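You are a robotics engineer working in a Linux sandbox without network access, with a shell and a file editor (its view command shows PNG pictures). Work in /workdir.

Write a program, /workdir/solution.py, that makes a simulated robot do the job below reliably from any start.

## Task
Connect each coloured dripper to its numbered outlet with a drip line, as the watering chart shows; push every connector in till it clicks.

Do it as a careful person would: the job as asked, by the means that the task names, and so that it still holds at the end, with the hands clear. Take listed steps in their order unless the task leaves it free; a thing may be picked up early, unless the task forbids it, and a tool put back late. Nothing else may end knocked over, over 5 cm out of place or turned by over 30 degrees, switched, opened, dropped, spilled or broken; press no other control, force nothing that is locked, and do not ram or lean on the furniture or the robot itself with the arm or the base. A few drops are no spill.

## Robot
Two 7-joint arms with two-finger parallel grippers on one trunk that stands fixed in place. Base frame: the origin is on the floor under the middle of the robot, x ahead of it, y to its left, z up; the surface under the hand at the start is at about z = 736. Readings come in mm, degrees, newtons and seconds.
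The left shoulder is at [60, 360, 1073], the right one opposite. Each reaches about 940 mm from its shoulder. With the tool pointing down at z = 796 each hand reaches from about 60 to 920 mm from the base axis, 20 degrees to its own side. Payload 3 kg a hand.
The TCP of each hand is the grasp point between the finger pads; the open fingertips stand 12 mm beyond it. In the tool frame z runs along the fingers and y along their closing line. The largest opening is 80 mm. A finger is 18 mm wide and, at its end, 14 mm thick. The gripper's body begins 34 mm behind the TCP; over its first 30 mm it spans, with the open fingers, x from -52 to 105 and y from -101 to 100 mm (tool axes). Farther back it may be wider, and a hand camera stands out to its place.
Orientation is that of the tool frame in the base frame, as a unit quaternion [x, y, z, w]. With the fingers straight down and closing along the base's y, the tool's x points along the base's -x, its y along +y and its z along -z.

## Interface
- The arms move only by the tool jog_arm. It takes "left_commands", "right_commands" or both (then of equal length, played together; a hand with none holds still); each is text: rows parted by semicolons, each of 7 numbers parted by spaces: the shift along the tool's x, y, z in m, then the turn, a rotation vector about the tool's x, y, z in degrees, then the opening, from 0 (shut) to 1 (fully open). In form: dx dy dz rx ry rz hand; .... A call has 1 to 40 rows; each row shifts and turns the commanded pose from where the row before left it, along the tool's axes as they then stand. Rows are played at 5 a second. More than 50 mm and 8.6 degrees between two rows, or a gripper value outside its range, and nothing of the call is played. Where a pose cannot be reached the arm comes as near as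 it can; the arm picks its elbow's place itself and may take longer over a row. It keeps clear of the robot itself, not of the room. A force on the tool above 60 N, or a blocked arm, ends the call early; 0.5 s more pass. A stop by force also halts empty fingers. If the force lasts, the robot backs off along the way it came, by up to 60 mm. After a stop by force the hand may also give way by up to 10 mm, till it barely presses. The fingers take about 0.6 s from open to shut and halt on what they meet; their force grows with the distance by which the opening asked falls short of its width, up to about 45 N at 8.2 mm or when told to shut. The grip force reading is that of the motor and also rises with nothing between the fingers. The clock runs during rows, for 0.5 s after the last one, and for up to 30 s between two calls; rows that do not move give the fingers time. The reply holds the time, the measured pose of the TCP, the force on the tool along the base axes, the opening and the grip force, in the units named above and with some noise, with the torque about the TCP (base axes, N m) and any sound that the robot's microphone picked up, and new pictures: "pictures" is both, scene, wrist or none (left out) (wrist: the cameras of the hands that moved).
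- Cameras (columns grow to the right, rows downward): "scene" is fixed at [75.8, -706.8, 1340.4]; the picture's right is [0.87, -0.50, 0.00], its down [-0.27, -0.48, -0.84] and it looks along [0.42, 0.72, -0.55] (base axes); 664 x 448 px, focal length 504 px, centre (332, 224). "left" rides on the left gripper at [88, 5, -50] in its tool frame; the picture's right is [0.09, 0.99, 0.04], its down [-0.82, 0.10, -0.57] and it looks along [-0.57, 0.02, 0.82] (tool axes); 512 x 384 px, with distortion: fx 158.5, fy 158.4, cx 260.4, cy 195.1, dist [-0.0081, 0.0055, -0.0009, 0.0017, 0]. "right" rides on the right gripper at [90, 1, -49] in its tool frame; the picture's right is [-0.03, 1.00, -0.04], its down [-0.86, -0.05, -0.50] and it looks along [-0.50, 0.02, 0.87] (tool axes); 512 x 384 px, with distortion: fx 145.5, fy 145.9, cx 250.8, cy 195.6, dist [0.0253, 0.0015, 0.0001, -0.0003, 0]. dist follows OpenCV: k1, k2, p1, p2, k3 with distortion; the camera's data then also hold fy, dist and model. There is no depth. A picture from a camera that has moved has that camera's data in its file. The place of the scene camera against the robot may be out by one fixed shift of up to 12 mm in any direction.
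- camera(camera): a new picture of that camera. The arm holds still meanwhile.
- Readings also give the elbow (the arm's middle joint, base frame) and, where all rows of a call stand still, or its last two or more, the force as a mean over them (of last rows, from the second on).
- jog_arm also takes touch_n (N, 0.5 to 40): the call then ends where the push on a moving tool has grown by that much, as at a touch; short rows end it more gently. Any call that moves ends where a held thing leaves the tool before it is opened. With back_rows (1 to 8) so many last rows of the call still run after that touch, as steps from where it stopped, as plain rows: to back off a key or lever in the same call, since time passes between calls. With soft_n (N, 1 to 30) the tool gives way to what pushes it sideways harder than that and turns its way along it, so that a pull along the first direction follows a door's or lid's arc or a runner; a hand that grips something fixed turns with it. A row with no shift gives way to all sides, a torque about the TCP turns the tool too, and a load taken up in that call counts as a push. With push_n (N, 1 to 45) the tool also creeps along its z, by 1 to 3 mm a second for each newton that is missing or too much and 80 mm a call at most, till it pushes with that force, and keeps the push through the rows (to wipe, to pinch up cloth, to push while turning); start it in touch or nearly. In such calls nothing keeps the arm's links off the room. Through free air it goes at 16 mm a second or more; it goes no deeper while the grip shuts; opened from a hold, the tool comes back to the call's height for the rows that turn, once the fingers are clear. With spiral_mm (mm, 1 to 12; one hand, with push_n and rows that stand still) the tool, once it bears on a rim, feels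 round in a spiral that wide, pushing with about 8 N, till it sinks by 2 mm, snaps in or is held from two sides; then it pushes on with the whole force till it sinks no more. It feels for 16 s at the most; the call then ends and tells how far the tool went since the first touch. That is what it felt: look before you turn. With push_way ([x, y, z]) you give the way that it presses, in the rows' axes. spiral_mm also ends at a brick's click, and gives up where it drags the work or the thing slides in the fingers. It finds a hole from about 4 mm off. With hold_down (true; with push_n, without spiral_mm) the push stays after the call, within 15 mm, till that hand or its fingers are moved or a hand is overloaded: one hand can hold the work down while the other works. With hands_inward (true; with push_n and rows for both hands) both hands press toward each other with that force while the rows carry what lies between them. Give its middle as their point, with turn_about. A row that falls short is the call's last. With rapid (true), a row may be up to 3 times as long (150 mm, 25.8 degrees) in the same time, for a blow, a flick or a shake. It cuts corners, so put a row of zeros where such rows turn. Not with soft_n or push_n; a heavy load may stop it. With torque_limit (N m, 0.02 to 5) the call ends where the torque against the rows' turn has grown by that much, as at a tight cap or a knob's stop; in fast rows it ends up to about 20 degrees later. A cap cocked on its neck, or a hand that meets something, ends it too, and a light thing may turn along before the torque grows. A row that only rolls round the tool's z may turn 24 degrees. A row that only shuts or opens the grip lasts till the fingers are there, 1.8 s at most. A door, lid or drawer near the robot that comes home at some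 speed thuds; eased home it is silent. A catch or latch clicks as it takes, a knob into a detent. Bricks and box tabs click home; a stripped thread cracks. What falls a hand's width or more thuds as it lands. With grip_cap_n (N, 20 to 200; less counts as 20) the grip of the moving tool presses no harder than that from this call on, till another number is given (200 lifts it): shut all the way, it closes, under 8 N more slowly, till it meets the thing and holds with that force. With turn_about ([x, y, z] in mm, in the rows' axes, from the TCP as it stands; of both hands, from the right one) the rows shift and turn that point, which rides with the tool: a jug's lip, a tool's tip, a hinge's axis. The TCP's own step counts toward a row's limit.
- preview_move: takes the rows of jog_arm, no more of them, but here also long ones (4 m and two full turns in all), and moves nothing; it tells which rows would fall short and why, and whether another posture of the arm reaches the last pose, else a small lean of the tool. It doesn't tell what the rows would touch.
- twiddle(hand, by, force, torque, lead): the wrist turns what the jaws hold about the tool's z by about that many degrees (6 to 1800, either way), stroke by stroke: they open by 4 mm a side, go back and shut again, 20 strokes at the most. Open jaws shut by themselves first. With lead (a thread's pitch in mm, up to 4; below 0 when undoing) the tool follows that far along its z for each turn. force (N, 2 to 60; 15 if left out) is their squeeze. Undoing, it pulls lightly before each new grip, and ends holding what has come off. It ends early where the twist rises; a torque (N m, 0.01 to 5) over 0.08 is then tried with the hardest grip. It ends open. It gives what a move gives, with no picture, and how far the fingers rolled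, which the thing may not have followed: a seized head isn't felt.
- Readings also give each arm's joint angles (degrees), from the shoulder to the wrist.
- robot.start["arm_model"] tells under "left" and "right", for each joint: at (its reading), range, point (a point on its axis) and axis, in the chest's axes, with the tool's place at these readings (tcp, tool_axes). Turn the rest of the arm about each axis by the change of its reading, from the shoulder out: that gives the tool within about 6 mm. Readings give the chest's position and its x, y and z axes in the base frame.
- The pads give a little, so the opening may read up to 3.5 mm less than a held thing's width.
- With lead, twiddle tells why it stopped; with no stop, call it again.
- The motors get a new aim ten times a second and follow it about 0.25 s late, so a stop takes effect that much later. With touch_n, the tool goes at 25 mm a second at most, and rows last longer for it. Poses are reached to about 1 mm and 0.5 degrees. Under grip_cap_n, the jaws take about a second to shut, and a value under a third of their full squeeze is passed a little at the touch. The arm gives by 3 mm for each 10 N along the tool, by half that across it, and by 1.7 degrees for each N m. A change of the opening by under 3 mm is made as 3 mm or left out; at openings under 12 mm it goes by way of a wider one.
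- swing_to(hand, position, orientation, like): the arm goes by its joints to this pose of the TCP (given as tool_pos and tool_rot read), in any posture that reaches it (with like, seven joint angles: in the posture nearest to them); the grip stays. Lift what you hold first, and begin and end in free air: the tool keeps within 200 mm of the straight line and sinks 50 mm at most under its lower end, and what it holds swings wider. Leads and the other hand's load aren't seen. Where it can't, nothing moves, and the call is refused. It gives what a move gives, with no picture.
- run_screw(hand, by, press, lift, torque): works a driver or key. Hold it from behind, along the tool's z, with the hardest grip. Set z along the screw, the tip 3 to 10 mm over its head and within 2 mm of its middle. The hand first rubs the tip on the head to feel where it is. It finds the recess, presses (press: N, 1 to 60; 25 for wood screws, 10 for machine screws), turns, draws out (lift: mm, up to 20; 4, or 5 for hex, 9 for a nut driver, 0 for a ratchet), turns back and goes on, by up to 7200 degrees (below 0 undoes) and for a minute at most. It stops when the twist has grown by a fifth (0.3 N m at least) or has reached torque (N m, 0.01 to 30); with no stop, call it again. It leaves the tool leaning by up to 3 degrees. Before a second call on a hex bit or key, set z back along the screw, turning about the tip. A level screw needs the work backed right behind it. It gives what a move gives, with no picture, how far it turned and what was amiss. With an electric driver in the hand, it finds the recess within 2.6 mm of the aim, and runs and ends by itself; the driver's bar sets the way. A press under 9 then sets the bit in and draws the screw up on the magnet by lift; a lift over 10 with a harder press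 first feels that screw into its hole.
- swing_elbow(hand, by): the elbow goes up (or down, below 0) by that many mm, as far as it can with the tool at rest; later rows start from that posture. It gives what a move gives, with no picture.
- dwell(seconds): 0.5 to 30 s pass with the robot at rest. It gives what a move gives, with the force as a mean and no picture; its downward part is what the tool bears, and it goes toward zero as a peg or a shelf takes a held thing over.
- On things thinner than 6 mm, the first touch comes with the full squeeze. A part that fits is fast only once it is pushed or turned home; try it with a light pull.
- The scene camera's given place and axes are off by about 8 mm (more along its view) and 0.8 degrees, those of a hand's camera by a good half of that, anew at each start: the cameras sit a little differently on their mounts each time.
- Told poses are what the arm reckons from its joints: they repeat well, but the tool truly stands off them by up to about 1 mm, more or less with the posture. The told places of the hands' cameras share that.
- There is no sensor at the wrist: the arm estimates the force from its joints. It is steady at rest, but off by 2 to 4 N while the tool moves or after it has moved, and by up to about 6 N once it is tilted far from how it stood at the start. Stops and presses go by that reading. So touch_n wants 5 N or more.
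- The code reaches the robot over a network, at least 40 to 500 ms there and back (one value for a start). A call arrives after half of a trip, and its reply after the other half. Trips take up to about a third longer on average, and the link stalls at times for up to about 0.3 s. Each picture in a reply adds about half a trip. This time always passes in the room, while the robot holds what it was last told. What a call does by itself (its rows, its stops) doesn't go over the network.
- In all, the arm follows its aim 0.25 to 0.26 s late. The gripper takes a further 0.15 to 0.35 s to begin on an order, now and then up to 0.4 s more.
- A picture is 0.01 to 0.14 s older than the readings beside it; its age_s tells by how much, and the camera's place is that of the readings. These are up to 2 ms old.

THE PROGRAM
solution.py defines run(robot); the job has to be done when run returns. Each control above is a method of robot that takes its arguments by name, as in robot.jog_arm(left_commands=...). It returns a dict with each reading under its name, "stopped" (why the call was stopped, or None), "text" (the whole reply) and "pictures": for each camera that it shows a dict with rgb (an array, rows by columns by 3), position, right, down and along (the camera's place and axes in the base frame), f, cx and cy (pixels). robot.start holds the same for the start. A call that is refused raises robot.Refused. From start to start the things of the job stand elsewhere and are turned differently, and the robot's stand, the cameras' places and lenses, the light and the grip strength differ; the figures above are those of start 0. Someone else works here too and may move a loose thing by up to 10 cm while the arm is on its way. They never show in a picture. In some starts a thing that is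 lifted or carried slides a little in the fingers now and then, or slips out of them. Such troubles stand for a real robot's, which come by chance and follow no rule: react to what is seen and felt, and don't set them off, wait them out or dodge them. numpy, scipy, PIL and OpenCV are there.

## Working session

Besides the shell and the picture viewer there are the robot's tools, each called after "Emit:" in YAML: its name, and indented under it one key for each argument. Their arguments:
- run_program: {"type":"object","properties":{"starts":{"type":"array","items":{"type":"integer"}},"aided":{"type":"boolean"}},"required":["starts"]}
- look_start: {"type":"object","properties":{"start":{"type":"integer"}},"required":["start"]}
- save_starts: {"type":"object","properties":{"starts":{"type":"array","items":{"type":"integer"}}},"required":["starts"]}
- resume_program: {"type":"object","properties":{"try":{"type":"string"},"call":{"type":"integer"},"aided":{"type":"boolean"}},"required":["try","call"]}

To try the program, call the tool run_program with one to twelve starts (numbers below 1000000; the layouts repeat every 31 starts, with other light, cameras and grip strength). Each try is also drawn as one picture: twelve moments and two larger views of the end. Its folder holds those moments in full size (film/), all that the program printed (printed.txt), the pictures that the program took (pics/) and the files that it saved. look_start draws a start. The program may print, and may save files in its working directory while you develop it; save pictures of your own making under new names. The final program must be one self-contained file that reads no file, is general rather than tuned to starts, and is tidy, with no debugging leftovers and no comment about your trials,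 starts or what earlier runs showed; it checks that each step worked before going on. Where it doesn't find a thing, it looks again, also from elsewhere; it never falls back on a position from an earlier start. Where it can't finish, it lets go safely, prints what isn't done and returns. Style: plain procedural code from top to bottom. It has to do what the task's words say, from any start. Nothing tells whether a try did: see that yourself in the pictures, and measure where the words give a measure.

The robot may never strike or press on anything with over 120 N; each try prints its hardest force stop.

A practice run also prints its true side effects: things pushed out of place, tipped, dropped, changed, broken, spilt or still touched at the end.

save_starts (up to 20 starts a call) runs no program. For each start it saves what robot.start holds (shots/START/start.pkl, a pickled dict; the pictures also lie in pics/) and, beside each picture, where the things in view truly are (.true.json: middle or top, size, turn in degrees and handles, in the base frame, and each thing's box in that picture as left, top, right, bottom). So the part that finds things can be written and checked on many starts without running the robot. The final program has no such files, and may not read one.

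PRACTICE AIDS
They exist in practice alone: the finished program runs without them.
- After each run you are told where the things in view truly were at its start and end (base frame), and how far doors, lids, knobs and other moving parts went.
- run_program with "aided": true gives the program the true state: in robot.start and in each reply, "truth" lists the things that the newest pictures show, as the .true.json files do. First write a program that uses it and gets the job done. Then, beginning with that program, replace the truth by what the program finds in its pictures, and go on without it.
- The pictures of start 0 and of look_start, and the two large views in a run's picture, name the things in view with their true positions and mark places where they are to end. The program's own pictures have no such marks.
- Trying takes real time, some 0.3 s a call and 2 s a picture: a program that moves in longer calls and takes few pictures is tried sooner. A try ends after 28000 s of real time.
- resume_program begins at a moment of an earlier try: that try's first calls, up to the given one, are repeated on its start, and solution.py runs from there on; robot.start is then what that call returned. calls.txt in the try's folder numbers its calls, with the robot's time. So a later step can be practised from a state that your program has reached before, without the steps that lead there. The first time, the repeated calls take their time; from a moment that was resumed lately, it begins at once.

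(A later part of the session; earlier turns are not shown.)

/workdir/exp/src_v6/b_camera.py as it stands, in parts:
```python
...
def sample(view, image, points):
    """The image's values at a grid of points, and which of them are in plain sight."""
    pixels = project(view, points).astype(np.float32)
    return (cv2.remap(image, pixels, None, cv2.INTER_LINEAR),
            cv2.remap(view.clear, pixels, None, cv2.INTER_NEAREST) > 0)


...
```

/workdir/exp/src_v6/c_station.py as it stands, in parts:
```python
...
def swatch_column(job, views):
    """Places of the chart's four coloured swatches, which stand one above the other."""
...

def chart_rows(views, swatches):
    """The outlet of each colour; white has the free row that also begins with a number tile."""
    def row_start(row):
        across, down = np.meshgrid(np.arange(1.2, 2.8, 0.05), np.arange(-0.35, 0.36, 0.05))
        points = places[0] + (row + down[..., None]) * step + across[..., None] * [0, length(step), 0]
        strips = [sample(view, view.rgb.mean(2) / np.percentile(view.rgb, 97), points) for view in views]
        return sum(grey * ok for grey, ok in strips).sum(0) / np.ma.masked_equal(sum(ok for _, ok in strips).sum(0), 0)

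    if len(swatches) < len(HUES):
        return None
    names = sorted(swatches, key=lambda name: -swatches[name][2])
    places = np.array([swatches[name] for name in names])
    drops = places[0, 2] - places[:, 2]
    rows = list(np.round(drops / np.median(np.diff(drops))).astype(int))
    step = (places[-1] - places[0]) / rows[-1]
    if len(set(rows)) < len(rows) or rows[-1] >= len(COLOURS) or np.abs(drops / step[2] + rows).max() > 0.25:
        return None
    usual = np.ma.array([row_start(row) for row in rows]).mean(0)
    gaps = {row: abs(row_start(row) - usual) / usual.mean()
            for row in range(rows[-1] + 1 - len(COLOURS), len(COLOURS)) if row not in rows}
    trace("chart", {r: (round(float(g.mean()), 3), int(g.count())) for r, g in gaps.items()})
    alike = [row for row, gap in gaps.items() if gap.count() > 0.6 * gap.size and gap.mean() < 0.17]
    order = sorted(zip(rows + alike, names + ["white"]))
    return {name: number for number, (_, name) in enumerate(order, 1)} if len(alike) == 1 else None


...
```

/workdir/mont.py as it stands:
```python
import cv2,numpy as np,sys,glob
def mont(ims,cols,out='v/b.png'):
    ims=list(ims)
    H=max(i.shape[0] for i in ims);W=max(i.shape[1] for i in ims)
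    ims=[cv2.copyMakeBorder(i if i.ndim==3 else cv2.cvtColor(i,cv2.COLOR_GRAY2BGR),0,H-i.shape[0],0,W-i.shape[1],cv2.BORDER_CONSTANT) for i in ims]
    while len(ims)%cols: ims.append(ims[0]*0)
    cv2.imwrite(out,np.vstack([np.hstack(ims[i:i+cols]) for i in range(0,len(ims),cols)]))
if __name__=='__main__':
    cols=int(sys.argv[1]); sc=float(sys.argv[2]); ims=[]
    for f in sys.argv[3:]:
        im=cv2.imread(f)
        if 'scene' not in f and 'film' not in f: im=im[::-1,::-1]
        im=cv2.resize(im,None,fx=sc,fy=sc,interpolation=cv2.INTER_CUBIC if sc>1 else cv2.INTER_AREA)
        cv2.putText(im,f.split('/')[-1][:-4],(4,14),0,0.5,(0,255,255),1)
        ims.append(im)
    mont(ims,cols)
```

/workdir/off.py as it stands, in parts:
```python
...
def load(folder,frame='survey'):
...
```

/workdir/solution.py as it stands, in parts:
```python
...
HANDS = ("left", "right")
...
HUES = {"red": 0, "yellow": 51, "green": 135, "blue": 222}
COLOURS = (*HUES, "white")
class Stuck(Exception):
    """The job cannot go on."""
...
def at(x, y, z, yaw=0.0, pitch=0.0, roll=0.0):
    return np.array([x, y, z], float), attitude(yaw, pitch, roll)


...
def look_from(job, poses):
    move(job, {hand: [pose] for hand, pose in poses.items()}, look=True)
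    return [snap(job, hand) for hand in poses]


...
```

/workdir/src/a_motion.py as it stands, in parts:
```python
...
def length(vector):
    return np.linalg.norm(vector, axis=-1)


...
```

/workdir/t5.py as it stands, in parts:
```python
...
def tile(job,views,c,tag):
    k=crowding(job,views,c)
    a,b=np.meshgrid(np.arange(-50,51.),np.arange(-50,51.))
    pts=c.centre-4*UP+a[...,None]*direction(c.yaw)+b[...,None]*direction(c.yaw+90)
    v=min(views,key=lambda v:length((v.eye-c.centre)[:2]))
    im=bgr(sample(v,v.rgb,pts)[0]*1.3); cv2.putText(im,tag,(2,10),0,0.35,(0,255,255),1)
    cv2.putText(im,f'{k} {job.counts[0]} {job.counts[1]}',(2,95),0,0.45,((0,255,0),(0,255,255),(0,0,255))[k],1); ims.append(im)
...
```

View /tmp/chartflat.png

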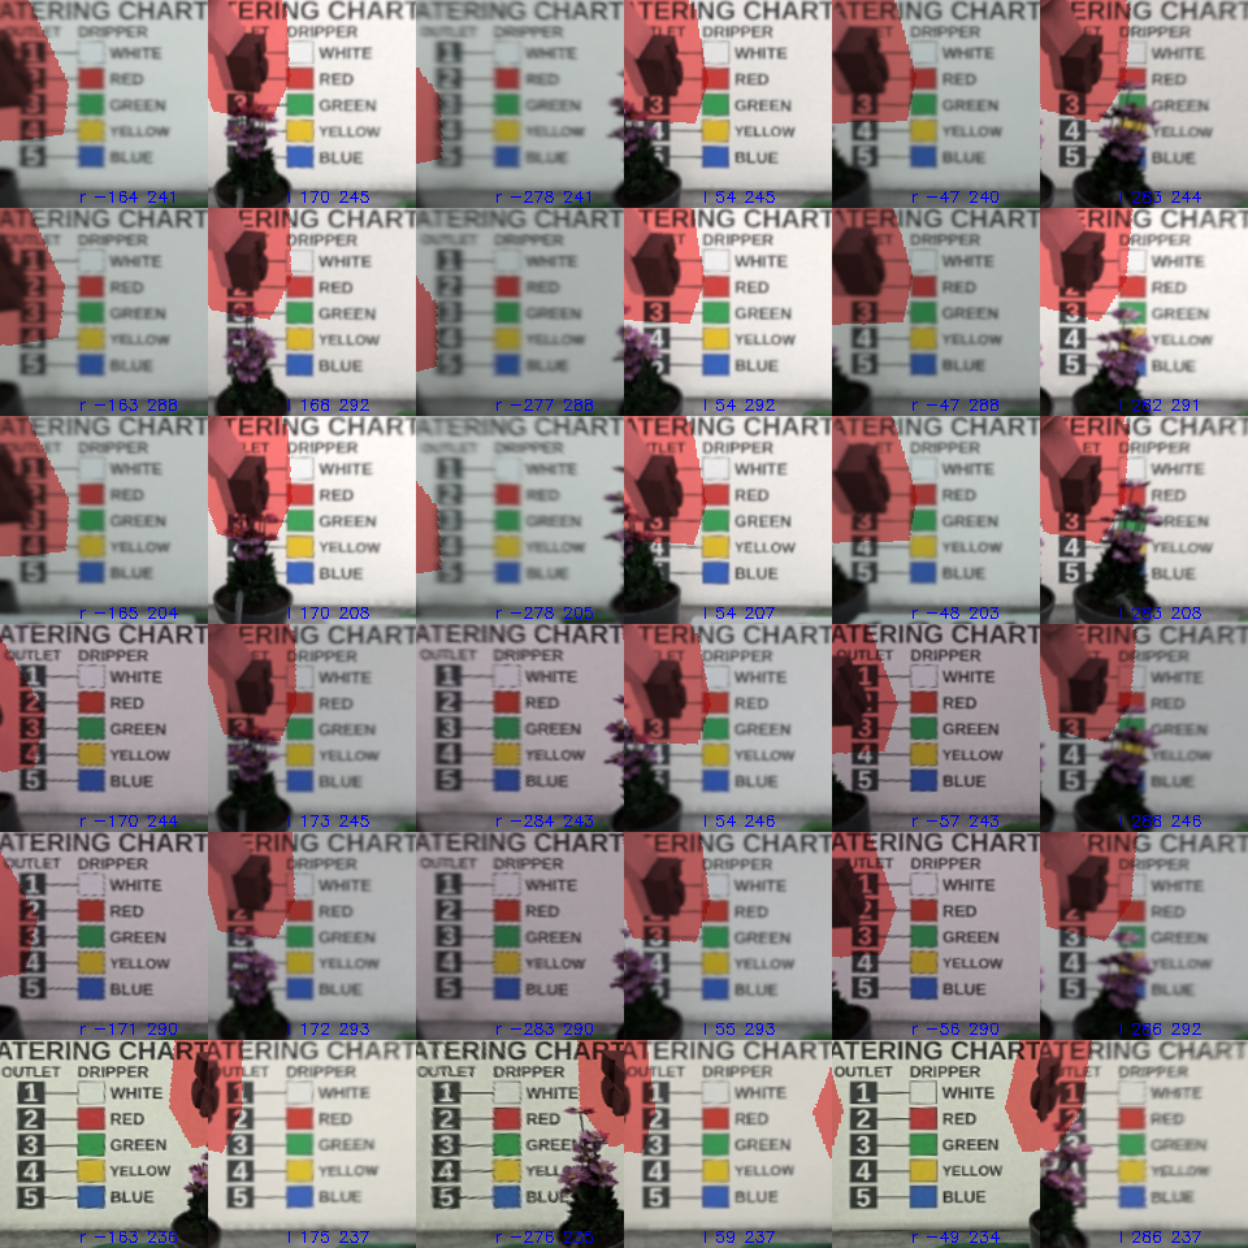

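```bash
cd /workdir && cat > chartstat.py <<'EOF'
exec(open('off.py').read())
D=pickle.load(open('/tmp/chartset.pkl','rb'))
for s,(job,V,f) in D.items():
    for v in V: v.rgb=v.rgb.astype(np.float32)/255
    sw=swatch_column(job,V); sw2=swatch_column(job,V[:2])
    P=np.array(sorted(sw.values(),key=lambda p:-p[2])); step=(P[-1]-P[0])/3
    ac,dn=np.meshgrid(np.arange(1.2,2.8,0.05),np.arange(-.35,.36,0.05))
    o=[]
    for v in V[:6]:
        R=[sample(v,v.rgb.mean(2),P[0]+(r+dn[...,None])*step+ac[...,None]*[0,length(step),0]) for r in range(-2,5)]
        if not all(ok.all() for _,ok in R[1:]): continue
        R=np.array([g.mean(0) for g,_ in R]); u=np.median(R[2:6],0); g=np.abs(R-u).mean(1)/u.mean()
        o.append("%s%d:%02d/%02d/%02d/%02d"%(v.hand[0],v.eye[1],g[2:6].max()*100,g[1]*100,g[6]*100,g[0]*100))
    print(s,len(sw),len(sw2),P[0,1].round(),*o)
    for v in V: v.rgb=None
EOF
python3 chartstat.py
```

```text
0 4 4 -0.0 r-163:04/10/40/37 r-275:03/09/39/36 r-49:04/11/39/41
20 4 4 -30.0 r-172:04/08/34/34 l162:04/10/42/41 r-287:04/07/31/29 l45:05/12/40/40 r-56:04/09/35/37 l274:04/10/34/40
5 4 4 -30.0 r-171:04/09/26/29 l163:03/09/28/31 r-285:02/07/23/27 l50:04/09/26/30 r-54:04/10/26/32 l273:03/09/24/28
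8 4 4 8.0 r-162:04/07/28/25 r-276:03/07/26/21
9 4 4 27.0 r-174:05/09/38/41 r-286:04/08/38/37 r-57:05/10/39/40
13 4 4 -56.0 r-170:05/10/38/38 l173:03/07/32/29 r-284:05/10/37/36 l58:03/07/33/31 r-55:05/12/38/40 l284:03/05/26/28
19 4 4 42.0 r-174:03/08/33/33 r-289:02/06/27/31
36 4 4 -29.0 r-173:03/08/31/34 l166:02/06/21/25 r-288:03/06/30/33 l49:02/07/23/26 r-56:03/10/31/35 l281:02/06/19/22
39 4 4 15.0 r-274:05/10/37/38
44 4 4 -54.0 r-164:04/08/31/29 l167:05/10/36/36 r-278:03/07/27/25 l52:05/10/37/40 r-51:04/08/35/32 l280:05/10/32/33
47 4 4 -3.0 r-166:04/10/40/40 l164:05/09/38/39 r-279:04/09/33/34 l47:05/09/37/40 r-51:04/10/40/42 l277:15/16/42/55
43 4 4 31.0 r-278:03/06/30/29
56 4 4 68.0 r-173:04/09/33/38 r-284:07/08/31/36
91 4 4 -10.0 r-157:04/10/31/36 r-272:03/08/29/34 r-41:04/10/32/38
33 4 4 -34.0 r-171:04/09/35/37 l161:04/07/34/35 r-285:04/07/33/35 l47:04/08/35/36 r-55:05/08/38/38 l274:04/08/31/33
34 4 4 -35.0 r-155:05/11/37/36 l167:04/08/37/37 r-267:05/10/32/32 l54:05/08/40/39 r-42:05/11/38/39 l278:04/08/33/34
35 4 4 9.0 r-156:03/10/34/40 r-271:03/09/33/38
42 4 4 -58.0 r-161:04/09/35/33 l160:05/11/42/42 r-275:04/09/33/30 l45:06/11/42/41 r-48:05/11/35/36 l274:05/10/38/40
52 4 4 49.0 r-283:05/11/35/38
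53 4 4 36.0 r-162:04/09/34/38 r-271:04/09/31/37
32 4 4 17.0 r-166:04/09/36/32 l164:04/09/37/36 r-282:05/08/34/30 l47:04/08/36/35
37 4 4 7.0 r-163:04/10/38/37 l161:03/10/40/39 r-276:03/08/36/33 l46:04/10/38/40 r-48:04/11/40/40
38 4 4 -66.0 r-168:05/07/32/31 l165:04/10/38/38 r-277:04/07/29/30 l51:05/10/39/42 r-58:04/07/33/32 l277:04/10/37/36
40 4 4 27.0 r-167:04/09/32/35 r-279:05/08/30/34
41 4 4 4.0 r-173:04/09/33/38 r-283:04/08/31/34 r-59:04/11/36/40
65 4 4 -37.0 r-175:04/08/32/31 l164:03/08/38/35 r-287:03/07/31/28 l48:05/08/38/36 r-59:04/09/33/33 l276:04/07/36/33
122 4 4 -10.0 r-162:03/08/33/35 l170:04/09/31/34 r-278:02/06/31/31 l55:03/09/31/35 r-46:03/10/34/37
31 4 4 1.0 r-163:02/05/29/27 r-277:02/05/27/25 l51:03/10/39/41 r-48:02/06/31/30
45 4 4 42.0 r-171:04/09/30/26 r-287:04/08/27/22
46 4 4 -2.0 r-168:04/09/35/37 l159:05/11/44/43 r-281:05/09/34/33 l46:06/12/41/42 r-50:04/10/35/38 l270:24/19/42/53
48 4 4 -10.0 r-172:03/08/31/35 r-284:04/08/31/33 l53:04/11/37/40 r-59:04/09/33/36
49 4 4 99.0 r-283:07/08/31/38
50 4 4 40.0 r-273:05/10/33/37
75 4 4 -55.0 r-165:04/09/39/38 l170:04/08/36/34 r-276:05/09/37/38 l55:03/08/35/35 r-53:04/11/40/42 l284:03/07/32/31
51 4 4 -30.0 r-171:05/09/38/37 l165:03/09/39/39 r-283:04/10/36/34 l48:03/09/38/37 r-54:05/11/40/40 l278:05/10/32/39
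54 4 4 10.0 r-278:05/10/33/32
55 4 4 16.0 r-162:04/09/28/32 r-274:05/06/28/30 r-47:04/09/30/35
57 4 4 37.0 r-168:06/13/38/44 r-281:06/13/37/44
58 4 4 27.0 r-174:06/10/41/39 r-285:05/10/40/40
59 4 4 13.0 r-163:04/10/34/41 r-277:05/08/28/39
61 4 4 -33.0 r-168:05/10/37/38 l166:03/08/39/38 r-282:05/09/36/36 l49:04/08/39/38 r-53:04/11/39/39 l280:05/10/33/35
82 4 4 -30.0 r-163:03/07/33/32 l168:03/07/31/32 r-276:03/05/31/29 l53:04/07/32/33 r-46:04/08/34/34 l279:04/08/26/34
63 4 4 17.0 r-170:04/10/36/33 r-286:04/09/31/28 r-55:05/09/39/37
88 4 4 36.0 r-162:04/07/27/34 r-273:05/07/27/32
103 4 4 3.0 r-156:03/07/28/32 r-270:03/06/26/29
113 4 4 -30.0 r-173:05/08/36/35 l167:03/07/33/33 r-286:05/08/35/33 l51:05/07/34/33 r-60:04/09/38/37 l280:05/09/27/34
127 4 4 -35.0 r-165:04/09/37/34 l166:04/08/39/39 r-280:05/08/35/31 l49:05/08/41/39 r-51:04/10/38/37 l282:04/09/35/37
143 4 4 39.0 r-266:04/08/34/37
151 4 4 27.0 r-171:04/07/31/32 r-286:04/05/28/28
79 4 4 -8.0 r-174:04/09/34/38 r-288:04/09/33/36 r-59:04/10/36/40
96 4 4 -37.0 r-169:04/09/38/37 l175:05/09/35/36 r-281:04/08/35/33 l60:04/08/35/35 r-55:04/10/40/40 l284:06/08/32/33
97 4 4 9.0 r-173:04/08/31/36 l165:03/09/31/36 r-286:03/08/30/32 l49:04/10/33/38 r-57:04/09/33/37
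328 4 4 97.0
```

```bash
cd /workdir && cp -r src exp/src_v7 && python3 - <<'EOF'
s=open('src/c_station.py').read()
i=s.index('def chart_rows(')
s=s[:i]+'''def tiled_rows(view, first, step, coloured, free):
    """The free rows that begin with a number tile like the coloured ones; none if any is hidden."""
    across, down = np.meshgrid(np.arange(1.2, 2.8, 0.05), np.arange(-0.35, 0.36, 0.05))
    points = first + down[..., None] * step + across[..., None] * [0, length(step), 0]
    greys, in_sight = zip(*(sample(view, view.rgb.mean(2), points + row * step) for row in free + coloured))
    strips = np.mean(greys, 1)
    usual = np.median(strips[len(free):], 0)
    gaps = np.abs(strips - usual).mean(1) / (usual.std() + 1e-6)
    trace("tiles", view.hand, np.all(in_sight), [round(float(g), 2) for g in gaps])
    unhidden = np.all(in_sight) and gaps[len(free):].max() < 0.35
    return [row for row, gap in zip(free, gaps) if unhidden and gap < 0.55]


def chart_rows(views, swatches):
    """The outlet of each colour; white has the free row in which the views agree on a number tile."""
    if len(swatches) < len(HUES):
        return None
    names = sorted(swatches, key=lambda name: -swatches[name][2])
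    places = np.array([swatches[name] for name in names])
    drops = places[0, 2] - places[:, 2]
    rows = list(np.round(drops / np.median(np.diff(drops))).astype(int))
    step = (places[-1] - places[0]) / rows[-1]
    if len(set(rows)) < len(rows) or rows[-1] >= len(COLOURS) or np.abs(drops / step[2] + rows).max() > 0.25:
        return None
    free = [row for row in range(rows[-1] + 1 - len(COLOURS), len(COLOURS)) if row not in rows]
    votes = [row for view in views for row in tiled_rows(view, places[0], step, rows, free)]
    white = max(free, key=votes.count)
    lead = 2 * votes.count(white) - len(votes)
    order = sorted(zip(rows + [white], names + ["white"]))
    return {name: number for number, (_, name) in enumerate(order, 1)} if lead >= 2 else None


def read_chart(job):
    """Look at the chart from place after place, turning so that it shows between the fingers."""
    def facing(y, height, pitch):
        return at(-60, y, height, np.clip(np.degrees(np.arctan2(middle - y, 330)), -45, 45), pitch)

    views, middle = [], 0.0
    for stance in ((230, 22), (270, 18), (200, 26)):
        for ys in ((130, -130), (40, -220), (220, -40)):
            views += look_from(job, {h: facing(y, *stance) for h, y in zip(HANDS, ys)})
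            swatches = swatch_column(job, views)
            if swatches:
                middle = np.median([place[1] for place in swatches.values()]) + 50
        job.chart = chart_rows(views, swatches) or {}
        if job.chart:
            return
    raise Stuck("the watering chart could not be read")


'''
open('src/c_station.py','w').write(s)
EOF
cat > charttest.py <<'EOF'
exec(open('off.py').read())
D=pickle.load(open('/tmp/chartset.pkl','rb'))
G=[]
def trace(*a):
    if a[2]: G.append(a[3])
want={'white':1,'red':2,'green':3,'yellow':4,'blue':5}
bad=[]
for s,(job,V,f) in D.items():
    for v in V: v.rgb=v.rgb.astype(np.float32)/255
    c=chart_rows(V,swatch_column(job,V))
    if c!=want: bad.append((s,c))
    for v in V: v.rgb=None
G=np.array(G); print(len(D),bad)
np.set_printoptions(precision=2)
for n,x in (('white',G[:,0]),('blank',G[:,1]),('coloured',G[:,2:].max(1))): print(n,np.percentile(x,[0,5,50,95,100]))
EOF
python3 charttest.py; ./build.sh && cat >> solution.py <<'EOF'

def clear_row(job):
    print("CHART", job.chart)
    raise Stuck("experiment: opening stages only")
EOF
python3 -c "import solution"
```

```text
53 [(39, None), (43, None), (52, None), (50, None), (54, None), (143, None), (328, None)]
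white [0.18 0.2  0.25 0.3  0.42]
blank [0.77 0.84 0.95 1.01 1.05]
coloured [0.08 0.09 0.12 0.16 0.54]
```

```bash
cd /workdir && tail -5 solution.py && grep -c "def tiled_rows" solution.py
```

```text
        _pickle.dump(_LOG,open('log.pkl','wb')); open('trace.txt','w').write('\n'.join(_OUT)+'\n')

def clear_row(job):
    print("CHART", job.chart)
    raise Stuck("experiment: opening stages only")
1
```

Emit:
run_program:
  starts: [328,49,80,111,142,56,87,52,38,143]
  aided: true

```text
start 328: the program ran to its end; ended at 59 s after 27 calls; force stops 0; side effects: none; picture: runs/036_start328/film.png
truly, at the start (base frame, mm): drip line middle [403.0, 21.0, 735.0]; line connector middle [431.0, 287.0, 739.0], turned -11.0 degrees; line connector middle [450.0, -237.0, 743.0], turned -157.0 degrees; drip line middle [422.0, -120.0, 735.0]; line connector middle [367.0, 135.0, 739.0], turned 6.0 degrees; line connector middle [362.0, -359.0, 739.0], turned 153.0 degrees; drip line middle [384.0, -73.0, 734.0]; line connector middle [428.0, 192.0, 739.0], turned 175.0 degrees; line connector middle [329.0, -336.0, 739.0], turned -5.0 degrees; drip line middle [487.0, -170.0, 734.0]; line connector middle [478.0, 96.0, 739.0], turned 4.0 degrees; line connector middle [413.0, -415.0, 739.0], turned 140.0 degrees; drip line middle [546.0, -76.0, 734.0]; line connector middle [614.0, 181.0, 739.0], turned -7.0 degrees; line connector middle [537.0, -338.0, 739.0], turned -168.0 degrees; potted aster middle [724.0, 168.0, 819.0], turned -106.0 degrees
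truly, at the end (base frame, mm): drip line middle [403.0, 21.0, 735.0]; line connector middle [431.0, 287.0, 739.0], turned -11.0 degrees; line connector middle [450.0, -237.0, 743.0], turned -157.0 degrees; drip line middle [422.0, -120.0, 735.0]; line connector middle [367.0, 135.0, 739.0], turned 6.0 degrees; line connector middle [362.0, -359.0, 739.0], turned 153.0 degrees; drip line middle [384.0, -73.0, 734.0]; line connector middle [428.0, 192.0, 739.0], turned 175.0 degrees; line connector middle [329.0, -336.0, 739.0], turned -5.0 degrees; drip line middle [487.0, -170.0, 734.0]; line connector middle [478.0, 96.0, 739.0], turned 4.0 degrees; line connector middle [413.0, -415.0, 739.0], turned 140.0 degrees; drip line middle [546.0, -76.0, 734.0]; line connector middle [614.0, 181.0, 739.0], turned -7.0 degrees; line connector middle [537.0, -338.0, 739.0], turned -168.0 degrees; potted aster middle [728.0, 272.0, 818.0], turned -81.0 degrees
CHART {'white': 1, 'red': 2, 'green': 3, 'yellow': 4, 'blue': 5}
Cannot go on: experiment: opening stages only
Not connected: red, yellow, green, blue, white

start 49: the program ran to its end; ended at 60 s after 27 calls; force stops 0; side effects: none; picture: runs/036_start49/film.png
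truly, at the start (base frame, mm): drip line middle [404.0, 21.0, 735.0]; line connector middle [430.0, 287.0, 739.0], turned -12.0 degrees; line connector middle [454.0, -236.0, 743.0], turned -157.0 degrees; drip line middle [424.0, -119.0, 735.0]; line connector middle [368.0, 135.0, 739.0], turned 6.0 degrees; line connector middle [366.0, -357.0, 739.0], turned 153.0 degrees; drip line middle [384.0, -73.0, 734.0]; line connector middle [426.0, 193.0, 739.0], turned -4.0 degrees; line connector middle [327.0, -336.0, 739.0], turned 174.0 degrees; drip line middle [488.0, -170.0, 734.0]; line connector middle [478.0, 96.0, 739.0], turned 4.0 degrees; line connector middle [408.0, -408.0, 739.0], turned 132.0 degrees; drip line middle [546.0, -75.0, 734.0]; line connector middle [614.0, 182.0, 739.0], turned -7.0 degrees; line connector middle [536.0, -337.0, 739.0], turned -168.0 degrees; potted aster middle [728.0, 272.0, 818.0], turned -81.0 degrees
truly, at the end (base frame, mm): drip line middle [404.0, 21.0, 735.0]; line connector middle [430.0, 287.0, 739.0], turned -12.0 degrees; line connector middle [454.0, -236.0, 743.0], turned -157.0 degrees; drip line middle [424.0, -119.0, 735.0]; line connector middle [368.0, 135.0, 739.0], turned 6.0 degrees; line connector middle [366.0, -357.0, 739.0], turned 153.0 degrees; drip line middle [384.0, -73.0, 734.0]; line connector middle [426.0, 193.0, 739.0], turned -4.0 degrees; line connector middle [327.0, -336.0, 739.0], turned 174.0 degrees; drip line middle [488.0, -170.0, 734.0]; line connector middle [478.0, 96.0, 739.0], turned 4.0 degrees; line connector middle [408.0, -408.0, 739.0], turned 132.0 degrees; drip line middle [546.0, -75.0, 734.0]; line connector middle [614.0, 182.0, 739.0], turned -7.0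 degrees; line connector middle [536.0, -337.0, 739.0], turned -168.0 degrees; potted aster middle [728.0, 272.0, 818.0], turned -81.0 degrees
CHART {'white': 1, 'red': 2, 'green': 3, 'yellow': 4, 'blue': 5}
Cannot go on: experiment: opening stages only
Not connected: red, yellow, green, blue, white

start 80: the program ran to its end; ended at 54 s after 27 calls; force stops 0; side effects: none; picture: runs/036_start80/film.png
truly, at the start (base frame, mm): drip line middle [404.0, 21.0, 735.0]; line connector middle [431.0, 287.0, 739.0], turned -11.0 degrees; line connector middle [458.0, -235.0, 743.0], turned -164.0 degrees; drip line middle [425.0, -118.0, 735.0]; line connector middle [367.0, 135.0, 739.0], turned 6.0 degrees; line connector middle [366.0, -355.0, 739.0], turned 153.0 degrees; drip line middle [384.0, -73.0, 734.0]; line connector middle [425.0, 193.0, 739.0], turned -3.0 degrees; line connector middle [327.0, -336.0, 739.0], turned 174.0 degrees; drip line middle [488.0, -170.0, 734.0]; line connector middle [478.0, 96.0, 739.0], turned 4.0 degrees; line connector middle [408.0, -405.0, 739.0], turned 129.0 degrees; drip line middle [546.0, -75.0, 734.0]; line connector middle [614.0, 182.0, 739.0], turned -7.0 degrees; line connector middle [536.0, -337.0, 739.0], turned -169.0 degrees; potted aster middle [661.0, -289.0, 833.0], turned -104.0 degrees
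truly, at the end (base frame, mm): drip line middle [404.0, 21.0, 735.0]; line connector middle [431.0, 287.0, 739.0], turned -11.0 degrees; line connector middle [458.0, -235.0, 743.0], turned -164.0 degrees; drip line middle [425.0, -118.0, 735.0]; line connector middle [367.0, 135.0, 739.0], turned 6.0 degrees; line connector middle [366.0, -355.0, 739.0], turned 153.0 degrees; drip line middle [384.0, -73.0, 734.0]; line connector middle [425.0, 193.0, 739.0], turned -3.0 degrees; line connector middle [327.0, -336.0, 739.0], turned 174.0 degrees; drip line middle [488.0, -170.0, 734.0]; line connector middle [478.0, 96.0, 739.0], turned 4.0 degrees; line connector middle [408.0, -405.0, 739.0], turned 129.0 degrees; drip line middle [546.0, -75.0, 734.0]; line connector middle [614.0, 182.0, 739.0], turned -7.0 degrees; line connector middle [536.0, -337.0, 739.0], turned -169.0 degrees; potted aster middle [728.0, 272.0, 818.0], turned -81.0 degrees
CHART {'white': 1, 'red': 2, 'green': 3, 'yellow': 4, 'blue': 5}
Cannot go on: experiment: opening stages only
Not connected: red, yellow, green, blue, white

start 111: the program ran to its end; ended at 57 s after 27 calls; force stops 0; side effects: none; picture: runs/036_start111/film.png
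truly, at the start (base frame, mm): drip line middle [405.0, 21.0, 735.0]; line connector middle [430.0, 287.0, 739.0], turned -12.0 degrees; line connector middle [456.0, -236.0, 743.0], turned -153.0 degrees; drip line middle [423.0, -121.0, 735.0]; line connector middle [367.0, 135.0, 739.0], turned 7.0 degrees; line connector middle [364.0, -360.0, 739.0], turned 153.0 degrees; drip line middle [384.0, -73.0, 734.0]; line connector middle [426.0, 192.0, 739.0], turned -3.0 degrees; line connector middle [327.0, -336.0, 739.0], turned 174.0 degrees; drip line middle [487.0, -170.0, 734.0]; line connector middle [478.0, 96.0, 739.0], turned 4.0 degrees; line connector middle [414.0, -416.0, 739.0], turned 140.0 degrees; drip line middle [546.0, -76.0, 734.0]; line connector middle [614.0, 181.0, 739.0], turned -7.0 degrees; line connector middle [537.0, -338.0, 739.0], turned -168.0 degrees; potted aster middle [658.0, -399.0, 818.0], turned -104.0 degrees
truly, at the end (base frame, mm): drip line middle [405.0, 21.0, 735.0]; line connector middle [430.0, 287.0, 739.0], turned -12.0 degrees; line connector middle [456.0, -236.0, 743.0], turned -153.0 degrees; drip line middle [423.0, -121.0, 735.0]; line connector middle [367.0, 135.0, 739.0], turned 7.0 degrees; line connector middle [364.0, -360.0, 739.0], turned 153.0 degrees; drip line middle [384.0, -73.0, 734.0]; line connector middle [426.0, 192.0, 739.0], turned -3.0 degrees; line connector middle [327.0, -336.0, 739.0], turned 174.0 degrees; drip line middle [487.0, -170.0, 734.0]; line connector middle [478.0, 96.0, 739.0], turned 4.0 degrees; line connector middle [414.0, -416.0, 739.0], turned 140.0 degrees; drip line middle [546.0, -76.0, 734.0]; line connector middle [614.0, 181.0, 739.0], turned -7.0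 degrees; line connector middle [537.0, -338.0, 739.0], turned -168.0 degrees; potted aster middle [728.0, 272.0, 818.0], turned -81.0 degrees
CHART {'white': 1, 'red': 2, 'green': 3, 'yellow': 4, 'blue': 5}
Cannot go on: experiment: opening stages only
Not connected: red, yellow, green, blue, white

start 142: the program ran to its end; ended at 54 s after 27 calls; force stops 0; side effects: none; picture: runs/036_start142/film.png
truly, at the start (base frame, mm): drip line middle [403.0, 21.0, 735.0]; line connector middle [428.0, 287.0, 739.0], turned -12.0 degrees; line connector middle [451.0, -237.0, 743.0], turned -157.0 degrees; drip line middle [424.0, -119.0, 735.0]; line connector middle [367.0, 135.0, 739.0], turned 6.0 degrees; line connector middle [366.0, -357.0, 739.0], turned 153.0 degrees; drip line middle [384.0, -73.0, 734.0]; line connector middle [426.0, 193.0, 739.0], turned -4.0 degrees; line connector middle [327.0, -336.0, 739.0], turned 174.0 degrees; drip line middle [488.0, -170.0, 734.0]; line connector middle [478.0, 96.0, 739.0], turned 4.0 degrees; line connector middle [409.0, -409.0, 739.0], turned 133.0 degrees; drip line middle [546.0, -76.0, 734.0]; line connector middle [614.0, 181.0, 739.0], turned -7.0 degrees; line connector middle [536.0, -338.0, 739.0], turned -168.0 degrees; potted aster middle [658.0, -399.0, 818.0], turned -104.0 degrees
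truly, at the end (base frame, mm): drip line middle [403.0, 21.0, 735.0]; line connector middle [428.0, 287.0, 739.0], turned -12.0 degrees; line connector middle [451.0, -237.0, 743.0], turned -157.0 degrees; drip line middle [424.0, -119.0, 735.0]; line connector middle [367.0, 135.0, 739.0], turned 6.0 degrees; line connector middle [366.0, -357.0, 739.0], turned 153.0 degrees; drip line middle [384.0, -73.0, 734.0]; line connector middle [426.0, 193.0, 739.0], turned -4.0 degrees; line connector middle [327.0, -336.0, 739.0], turned 174.0 degrees; drip line middle [488.0, -170.0, 734.0]; line connector middle [478.0, 96.0, 739.0], turned 4.0 degrees; line connector middle [409.0, -409.0, 739.0], turned 133.0 degrees; drip line middle [546.0, -76.0, 734.0]; line connector middle [614.0, 181.0, 739.0], turned -7.0 degrees; line connector middle [536.0, -338.0, 739.0], turned -168.0 degrees; potted aster middle [728.0, 272.0, 818.0], turned -81.0 degrees
CHART {'white': 1, 'red': 2, 'green': 3, 'yellow': 4, 'blue': 5}
Cannot go on: experiment: opening stages only
Not connected: red, yellow, green, blue, white

start 56: the program ran to its end; ended at 66 s after 27 calls; force stops 0; side effects: none; picture: runs/036_start56/film.png
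truly, at the start (base frame, mm): drip line middle [327.0, 109.0, 735.0]; line connector middle [388.0, 355.0, 742.0], turned -59.0 degrees; line connector middle [354.0, -141.0, 741.0], turned -149.0 degrees; drip line middle [412.0, 0.0, 737.0]; line connector middle [320.0, 243.0, 742.0], turned -52.0 degrees; line connector middle [404.0, -263.0, 741.0], turned 163.0 degrees; drip line middle [443.0, 176.0, 736.0]; line connector middle [463.0, 444.0, 741.0], turned -14.0 degrees; line connector middle [450.0, -94.0, 741.0], turned 178.0 degrees; drip line middle [567.0, -111.0, 736.0]; line connector middle [554.0, 156.0, 741.0], turned -10.0 degrees; line connector middle [547.0, -372.0, 741.0], turned 153.0 degrees; drip line middle [491.0, 2.0, 736.0]; line connector middle [486.0, 271.0, 741.0], turned 8.0 degrees; line connector middle [469.0, -267.0, 741.0], turned 179.0 degrees; potted aster middle [648.0, 318.0, 821.0], turned -75.0 degrees
truly, at the end (base frame, mm): drip line middle [327.0, 109.0, 735.0]; line connector middle [388.0, 355.0, 742.0], turned -59.0 degrees; line connector middle [354.0, -141.0, 741.0], turned -149.0 degrees; drip line middle [412.0, 0.0, 737.0]; line connector middle [320.0, 243.0, 742.0], turned -52.0 degrees; line connector middle [404.0, -263.0, 741.0], turned 163.0 degrees; drip line middle [443.0, 176.0, 736.0]; line connector middle [463.0, 444.0, 741.0], turned -14.0 degrees; line connector middle [450.0, -94.0, 741.0], turned 178.0 degrees; drip line middle [567.0, -111.0, 736.0]; line connector middle [554.0, 156.0, 741.0], turned -10.0 degrees; line connector middle [547.0, -372.0, 741.0], turned 153.0 degrees; drip line middle [491.0, 2.0, 736.0]; line connector middle [486.0, 271.0, 741.0], turned 8.0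 degrees; line connector middle [469.0, -267.0, 741.0], turned 179.0 degrees; baby pumpkin middle [545.0, -716.0, 753.0], turned -84.0 degrees
CHART {'white': 1, 'red': 2, 'green': 3, 'yellow': 4, 'blue': 5}
Cannot go on: experiment: opening stages only
Not connected: red, yellow, green, blue, white

start 87: the program ran to its end; ended at 54 s after 27 calls; force stops 0; side effects: none; picture: runs/036_start87/film.png
truly, at the start (base frame, mm): drip line middle [325.0, 109.0, 735.0]; line connector middle [382.0, 353.0, 742.0], turned -58.0 degrees; line connector middle [356.0, -133.0, 742.0], turned -146.0 degrees; drip line middle [414.0, 1.0, 737.0]; line connector middle [322.0, 243.0, 742.0], turned -125.0 degrees; line connector middle [405.0, -262.0, 741.0], turned -14.0 degrees; drip line middle [443.0, 175.0, 736.0]; line connector middle [463.0, 443.0, 741.0], turned -14.0 degrees; line connector middle [450.0, -94.0, 741.0], turned 178.0 degrees; drip line middle [568.0, -111.0, 736.0]; line connector middle [555.0, 154.0, 741.0], turned -11.0 degrees; line connector middle [540.0, -365.0, 741.0], turned 145.0 degrees; drip line middle [492.0, 2.0, 736.0]; line connector middle [483.0, 269.0, 741.0], turned 12.0 degrees; line connector middle [468.0, -267.0, 741.0], turned 179.0 degrees; potted aster middle [654.0, 425.0, 820.0], turned -120.0 degrees
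truly, at the end (base frame, mm): drip line middle [325.0, 109.0, 735.0]; line connector middle [382.0, 353.0, 742.0], turned -58.0 degrees; line connector middle [356.0, -133.0, 742.0], turned -146.0 degrees; drip line middle [414.0, 1.0, 737.0]; line connector middle [322.0, 243.0, 742.0], turned -125.0 degrees; line connector middle [405.0, -262.0, 741.0], turned -14.0 degrees; drip line middle [443.0, 175.0, 736.0]; line connector middle [463.0, 443.0, 741.0], turned -14.0 degrees; line connector middle [450.0, -94.0, 741.0], turned 178.0 degrees; drip line middle [568.0, -111.0, 736.0]; line connector middle [555.0, 154.0, 741.0], turned -11.0 degrees; line connector middle [540.0, -365.0, 741.0], turned 145.0 degrees; drip line middle [492.0, 2.0, 736.0]; line connector middle [483.0, 269.0, 741.0], turned 12.0 degrees; line connector middle [468.0, -267.0, 741.0], turned 179.0 degrees; baby pumpkin middle [545.0, -716.0, 753.0], turned -84.0 degrees
CHART {'white': 1, 'red': 2, 'green': 3, 'yellow': 4, 'blue': 5}
Cannot go on: experiment: opening stages only
Not connected: red, yellow, green, blue, white

start 52: the program ran to its end; ended at 55 s after 27 calls; force stops 0; side effects: none; picture: runs/036_start52/film.png
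truly, at the start (base frame, mm): drip line middle [440.0, 78.0, 747.0]; line connector middle [535.0, 316.0, 751.0], turned -57.0 degrees; line connector middle [395.0, -187.0, 752.0], turned -172.0 degrees; drip line middle [478.0, -31.0, 749.0]; line connector middle [513.0, 212.0, 752.0], turned -155.0 degrees; line connector middle [361.0, -260.0, 752.0], turned -11.0 degrees; drip line middle [525.0, 81.0, 746.0]; line connector middle [586.0, 345.0, 751.0], turned -13.0 degrees; line connector middle [460.0, -181.0, 751.0], turned 166.0 degrees; drip line middle [567.0, -30.0, 746.0]; line connector middle [605.0, 234.0, 751.0], turned 5.0 degrees; line connector middle [531.0, -295.0, 751.0], turned -176.0 degrees; drip line middle [644.0, 86.0, 746.0]; line connector middle [672.0, 352.0, 751.0], turned -21.0 degrees; line connector middle [591.0, -177.0, 751.0], turned 160.0 degrees; potted aster middle [676.0, -354.0, 831.0], turned -114.0 degrees
truly, at the end (base frame, mm): drip line middle [440.0, 78.0, 747.0]; line connector middle [535.0, 316.0, 751.0], turned -57.0 degrees; line connector middle [395.0, -187.0, 752.0], turned -172.0 degrees; drip line middle [478.0, -31.0, 749.0]; line connector middle [513.0, 212.0, 752.0], turned -155.0 degrees; line connector middle [361.0, -260.0, 752.0], turned -11.0 degrees; drip line middle [525.0, 81.0, 746.0]; line connector middle [586.0, 345.0, 751.0], turned -13.0 degrees; line connector middle [460.0, -181.0, 751.0], turned 166.0 degrees; drip line middle [567.0, -30.0, 746.0]; line connector middle [605.0, 234.0, 751.0], turned 5.0 degrees; line connector middle [531.0, -295.0, 751.0], turned -176.0 degrees; drip line middle [644.0, 86.0, 746.0]; line connector middle [591.0, -177.0, 751.0], turned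 160.0 degrees; potted aster middle [828.0, 302.0, 830.0], turned -127.0 degrees; baby pumpkin middle [367.0, -742.0, 763.0], turned -103.0 degrees
CHART {'white': 1, 'red': 2, 'green': 3, 'yellow': 4, 'blue': 5}
Cannot go on: experiment: opening stages only
Not connected: red, yellow, green, blue, white

start 38: the program ran to its end; ended at 65 s after 34 calls; force stops 0; side effects: none; picture: runs/036_start38/film.png
truly, at the start (base frame, mm): drip line middle [326.0, 190.0, 733.0]; line connector middle [380.0, 432.0, 739.0], turned -40.0 degrees; line connector middle [411.0, -54.0, 739.0], turned -150.0 degrees; drip line middle [476.0, -63.0, 734.0]; line connector middle [402.0, 197.0, 739.0], turned 16.0 degrees; line connector middle [546.0, -325.0, 739.0], turned -165.0 degrees; drip line middle [469.0, 247.0, 734.0]; line connector middle [465.0, 516.0, 739.0], turned -172.0 degrees; line connector middle [498.0, -21.0, 739.0], turned 11.0 degrees; drip line middle [543.0, 14.0, 736.0]; line connector middle [431.0, 251.0, 740.0], turned 12.0 degrees; line connector middle [555.0, -235.0, 739.0], turned 161.0 degrees; drip line middle [531.0, 123.0, 734.0]; line connector middle [484.0, 388.0, 739.0], turned 18.0 degrees; line connector middle [543.0, -145.0, 739.0], turned 166.0 degrees; potted aster middle [718.0, -223.0, 819.0], turned -34.0 degrees
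truly, at the end (base frame, mm): drip line middle [326.0, 190.0, 733.0]; line connector middle [380.0, 432.0, 739.0], turned -40.0 degrees; line connector middle [411.0, -54.0, 739.0], turned -150.0 degrees; drip line middle [476.0, -63.0, 734.0]; line connector middle [402.0, 197.0, 739.0], turned 16.0 degrees; line connector middle [546.0, -325.0, 739.0], turned -165.0 degrees; drip line middle [469.0, 247.0, 734.0]; line connector middle [465.0, 516.0, 739.0], turned -172.0 degrees; line connector middle [498.0, -21.0, 739.0], turned 11.0 degrees; drip line middle [543.0, 14.0, 736.0]; line connector middle [431.0, 251.0, 740.0], turned 12.0 degrees; line connector middle [555.0, -235.0, 739.0], turned 161.0 degrees; drip line middle [531.0, 123.0, 734.0]; line connector middle [484.0, 388.0, 739.0], turned 18.0 degrees; line connector middle [543.0, -145.0, 739.0], turned 166.0 degrees; potted aster middle [659.0, 466.0, 818.0], turned -149.0 degrees
CHART {'white': 1, 'red': 2, 'green': 3, 'yellow': 4, 'blue': 5}
Cannot go on: experiment: opening stages only
Not connected: red, yellow, green, blue, white

start 143: the program ran to its end; ended at 72 s after 27 calls; force stops 0; side effects: none; picture: runs/036_start143/film.png
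truly, at the start (base frame, mm): drip line middle [301.0, 141.0, 737.0]; line connector middle [290.0, 392.0, 742.0], turned -31.0 degrees; line connector middle [372.0, -116.0, 742.0], turned -171.0 degrees; drip line middle [388.0, 1.0, 737.0]; line connector middle [343.0, 268.0, 742.0], turned 10.0 degrees; line connector middle [426.0, -266.0, 742.0], turned -172.0 degrees; drip line middle [393.0, 218.0, 737.0]; line connector middle [301.0, 451.0, 742.0], turned 58.0 degrees; line connector middle [423.0, -47.0, 742.0], turned -170.0 degrees; drip line middle [434.0, 43.0, 737.0]; line connector middle [417.0, 311.0, 742.0], turned -170.0 degrees; line connector middle [432.0, -227.0, 742.0], turned 3.0 degrees; drip line middle [482.0, 127.0, 737.0]; line connector middle [480.0, 394.0, 742.0], turned 24.0 degrees; line connector middle [513.0, -135.0, 742.0], turned -157.0 degrees; potted aster middle [690.0, -68.0, 836.0], turned -103.0 degrees
truly, at the end (base frame, mm): drip line middle [301.0, 141.0, 737.0]; line connector middle [290.0, 392.0, 742.0], turned -31.0 degrees; line connector middle [372.0, -116.0, 742.0], turned -171.0 degrees; drip line middle [388.0, 1.0, 737.0]; line connector middle [343.0, 268.0, 742.0], turned 10.0 degrees; line connector middle [426.0, -266.0, 742.0], turned -172.0 degrees; drip line middle [393.0, 218.0, 737.0]; line connector middle [301.0, 451.0, 742.0], turned 58.0 degrees; line connector middle [423.0, -47.0, 742.0], turned -170.0 degrees; drip line middle [434.0, 43.0, 737.0]; line connector middle [417.0, 311.0, 742.0], turned -170.0 degrees; line connector middle [432.0, -227.0, 742.0], turned 3.0 degrees; drip line middle [482.0, 127.0, 737.0]; line connector middle [480.0, 394.0, 742.0], turned 24.0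 degrees; line connector middle [513.0, -135.0, 742.0], turned -157.0 degrees; potted aster middle [572.0, 492.0, 821.0], turned -44.0 degrees
CHART {'white': 1, 'red': 2, 'green': 3, 'yellow': 4, 'blue': 5}
Cannot go on: experiment: opening stages only
Not connected: red, yellow, green, blue, white
```

```bash
cd /workdir && for d in runs/036_*; do echo $d $(grep -c "tiles.*True" $d/trace.txt)/$(grep -c tiles $d/trace.txt) $(grep -c '\.\.' $d/trace.txt); done; grep -h "tiles" runs/036_start328/trace.txt runs/036_start38/trace.txt; grep -h '\.\.' runs/036_*/trace.txt | cut -c1-200 | head; python3 final.py && cp solution.py exp/final_v2.py && grep -n "trace\|mark(\|truth\|open(" solution.py; sed -n '/^def tiled_rows/,/^# ----/p' solution.py; cat verify.py
```

```text
runs/036_start111 4/6 0
runs/036_start142 4/6 0
runs/036_start143 4/6 0
runs/036_start328 4/6 0
runs/036_start38 6/6 0
runs/036_start49 4/6 0
runs/036_start52 4/6 0
runs/036_start56 4/6 0
runs/036_start80 4/6 0
runs/036_start87 4/6 0
#16 t41.5 tiles left False (0.81 1.92 0.39 1.42 0.31 1.21)
#16 t41.5 tiles right False (0.31 0.82 0.31 0.14 0.10 0.24)
#16 t41.5 tiles left True (0.30 1.49 0.14 0.06 0.09 0.27)
#16 t41.5 tiles right True (0.26 0.91 0.20 0.07 0.09 0.23)
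#16 t41.5 tiles left True (1.14 2.77 0.76 0.37 0.42 1.33)
#16 t41.5 tiles right True (0.25 0.96 0.10 0.09 0.07 0.21)
#16 t36.1 tiles left True (0.29 0.97 0.11 0.05 0.08 0.14)
#16 t36.1 tiles right True (0.24 0.96 0.09 0.06 0.08 0.10)
#16 t36.1 tiles left True (0.28 0.95 0.10 0.06 0.10 0.14)
#16 t36.1 tiles right True (0.20 0.94 0.08 0.05 0.09 0.10)
#16 t36.1 tiles left True (0.27 0.99 0.10 0.06 0.10 0.15)
#16 t36.1 tiles right True (0.22 0.98 0.10 0.05 0.08 0.09)
1651 lines; long: [] []
def tiled_rows(view, first, step, coloured, free):
    """The free rows that begin with a number tile like the coloured ones; none if any is hidden."""
    across, down = np.meshgrid(np.arange(1.2, 2.8, 0.05), np.arange(-0.35, 0.36, 0.05))
    points = first + down[..., None] * step + across[..., None] * [0, length(step), 0]
    greys, in_sight = zip(*(sample(view, view.rgb.mean(2), points + row * step) for row in free + coloured))
    strips = np.mean(greys, 1)
    usual = np.median(strips[len(free):], 0)
    gaps = np.abs(strips - usual).mean(1) / (usual.std() + 1e-6)
    unhidden = np.all(in_sight) and gaps[len(free):].max() < 0.35
    return [row for row, gap in zip(free, gaps) if unhidden and gap < 0.55]


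def chart_rows(views, swatches):
    """The outlet of each colour; white has the free row in which the views agree on a number tile."""
    if len(swatches) < len(HUES):
        return None
    names = sorted(swatches, key=lambda name: -swatches[name][2])
    places = np.array([swatches[name] for name in names])
    drops = places[0, 2] - places[:, 2]
    rows = list(np.round(drops / np.median(np.diff(drops))).astype(int))
    step = (places[-1] - places[0]) / rows[-1]
    if len(set(rows)) < len(rows) or rows[-1] >= len(COLOURS) or np.abs(drops / step[2] + rows).max() > 0.25:
        return None
    free = [row for row in range(rows[-1] + 1 - len(COLOURS), len(COLOURS)) if row not in rows]
    votes = [row for view in views for row in tiled_rows(view, places[0], step, rows, free)]
    white = max(free, key=votes.count)
    lead = 2 * votes.count(white) - len(votes)
    order = sorted(zip(rows + [white], names + ["white"]))
    return {name: number for number, (_, name) in enumerate(order, 1)} if lead >= 2 else None


def read_chart(job):
    """Look at the chart from place after place, turning so that it shows between the fingers."""
    def facing(y, height, pitch):
        return at(-60, y, height, np.clip(np.degrees(np.arctan2(middle - y, 330)), -45, 45), pitch)

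    views, middle = [], 0.0
    for stance in ((230, 22), (270, 18), (200, 26)):
        for ys in ((130, -130), (40, -220), (220, -40)):
            views += look_from(job, {h: facing(y, *stance) for h, y in zip(HANDS, ys)})
            swatches = swatch_column(job, views)
            if swatches:
                middle = np.median([place[1] for place in swatches.values()]) + 50
        job.chart = chart_rows(views, swatches) or {}
        if job.chart:
            return
    raise Stuck("the watering chart could not be read")


# ---------------------------------------------------------------- seeing connectors
import numpy as np,sys
# each line: start: pairs 'x y z x y z' parted by ';' (copied from the printed true end state)
Y={'red':385,'yellow':285,'blue':185,1:80,2:40,3:0,4:-40,5:-80,'white':-185,'green':-285}
want={frozenset(p) for p in (('white',1),('red',2),('green',3),('yellow',4),('blue',5))}
for row in sys.stdin:
    s,r=row.split(':'); lines=[np.array(p.split(),float).reshape(-1,3) for p in r.split(';')]
    P=np.concatenate(lines); c=P.mean(0); u=np.linalg.svd((P-c)[:,:2])[2]; a=u[0]*np.sign(u[0][1]); n=np.array([a[1],-a[0]])
    y0=((P-c)[:,:2]@a).min()+285
    name=lambda p:min(Y,key=lambda k:abs(Y[k]-((p-c)[:2]@a-y0)))
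    err=max(abs(Y[name(p)]-((p-c)[:2]@a-y0)) for p in P)
    got={frozenset(map(name,l)) for l in lines}
    print(s,'pairs ok' if got==want else ('others ok, listed alone:',[set(g) for g in got-want]),'along %.1f'%err,'depth %.1f..%.1f'%(((P-c)[:,:2]@n).min(),((P-c)[:,:2]@n).max()),'z spread',np.ptp(P[:,2]))
```

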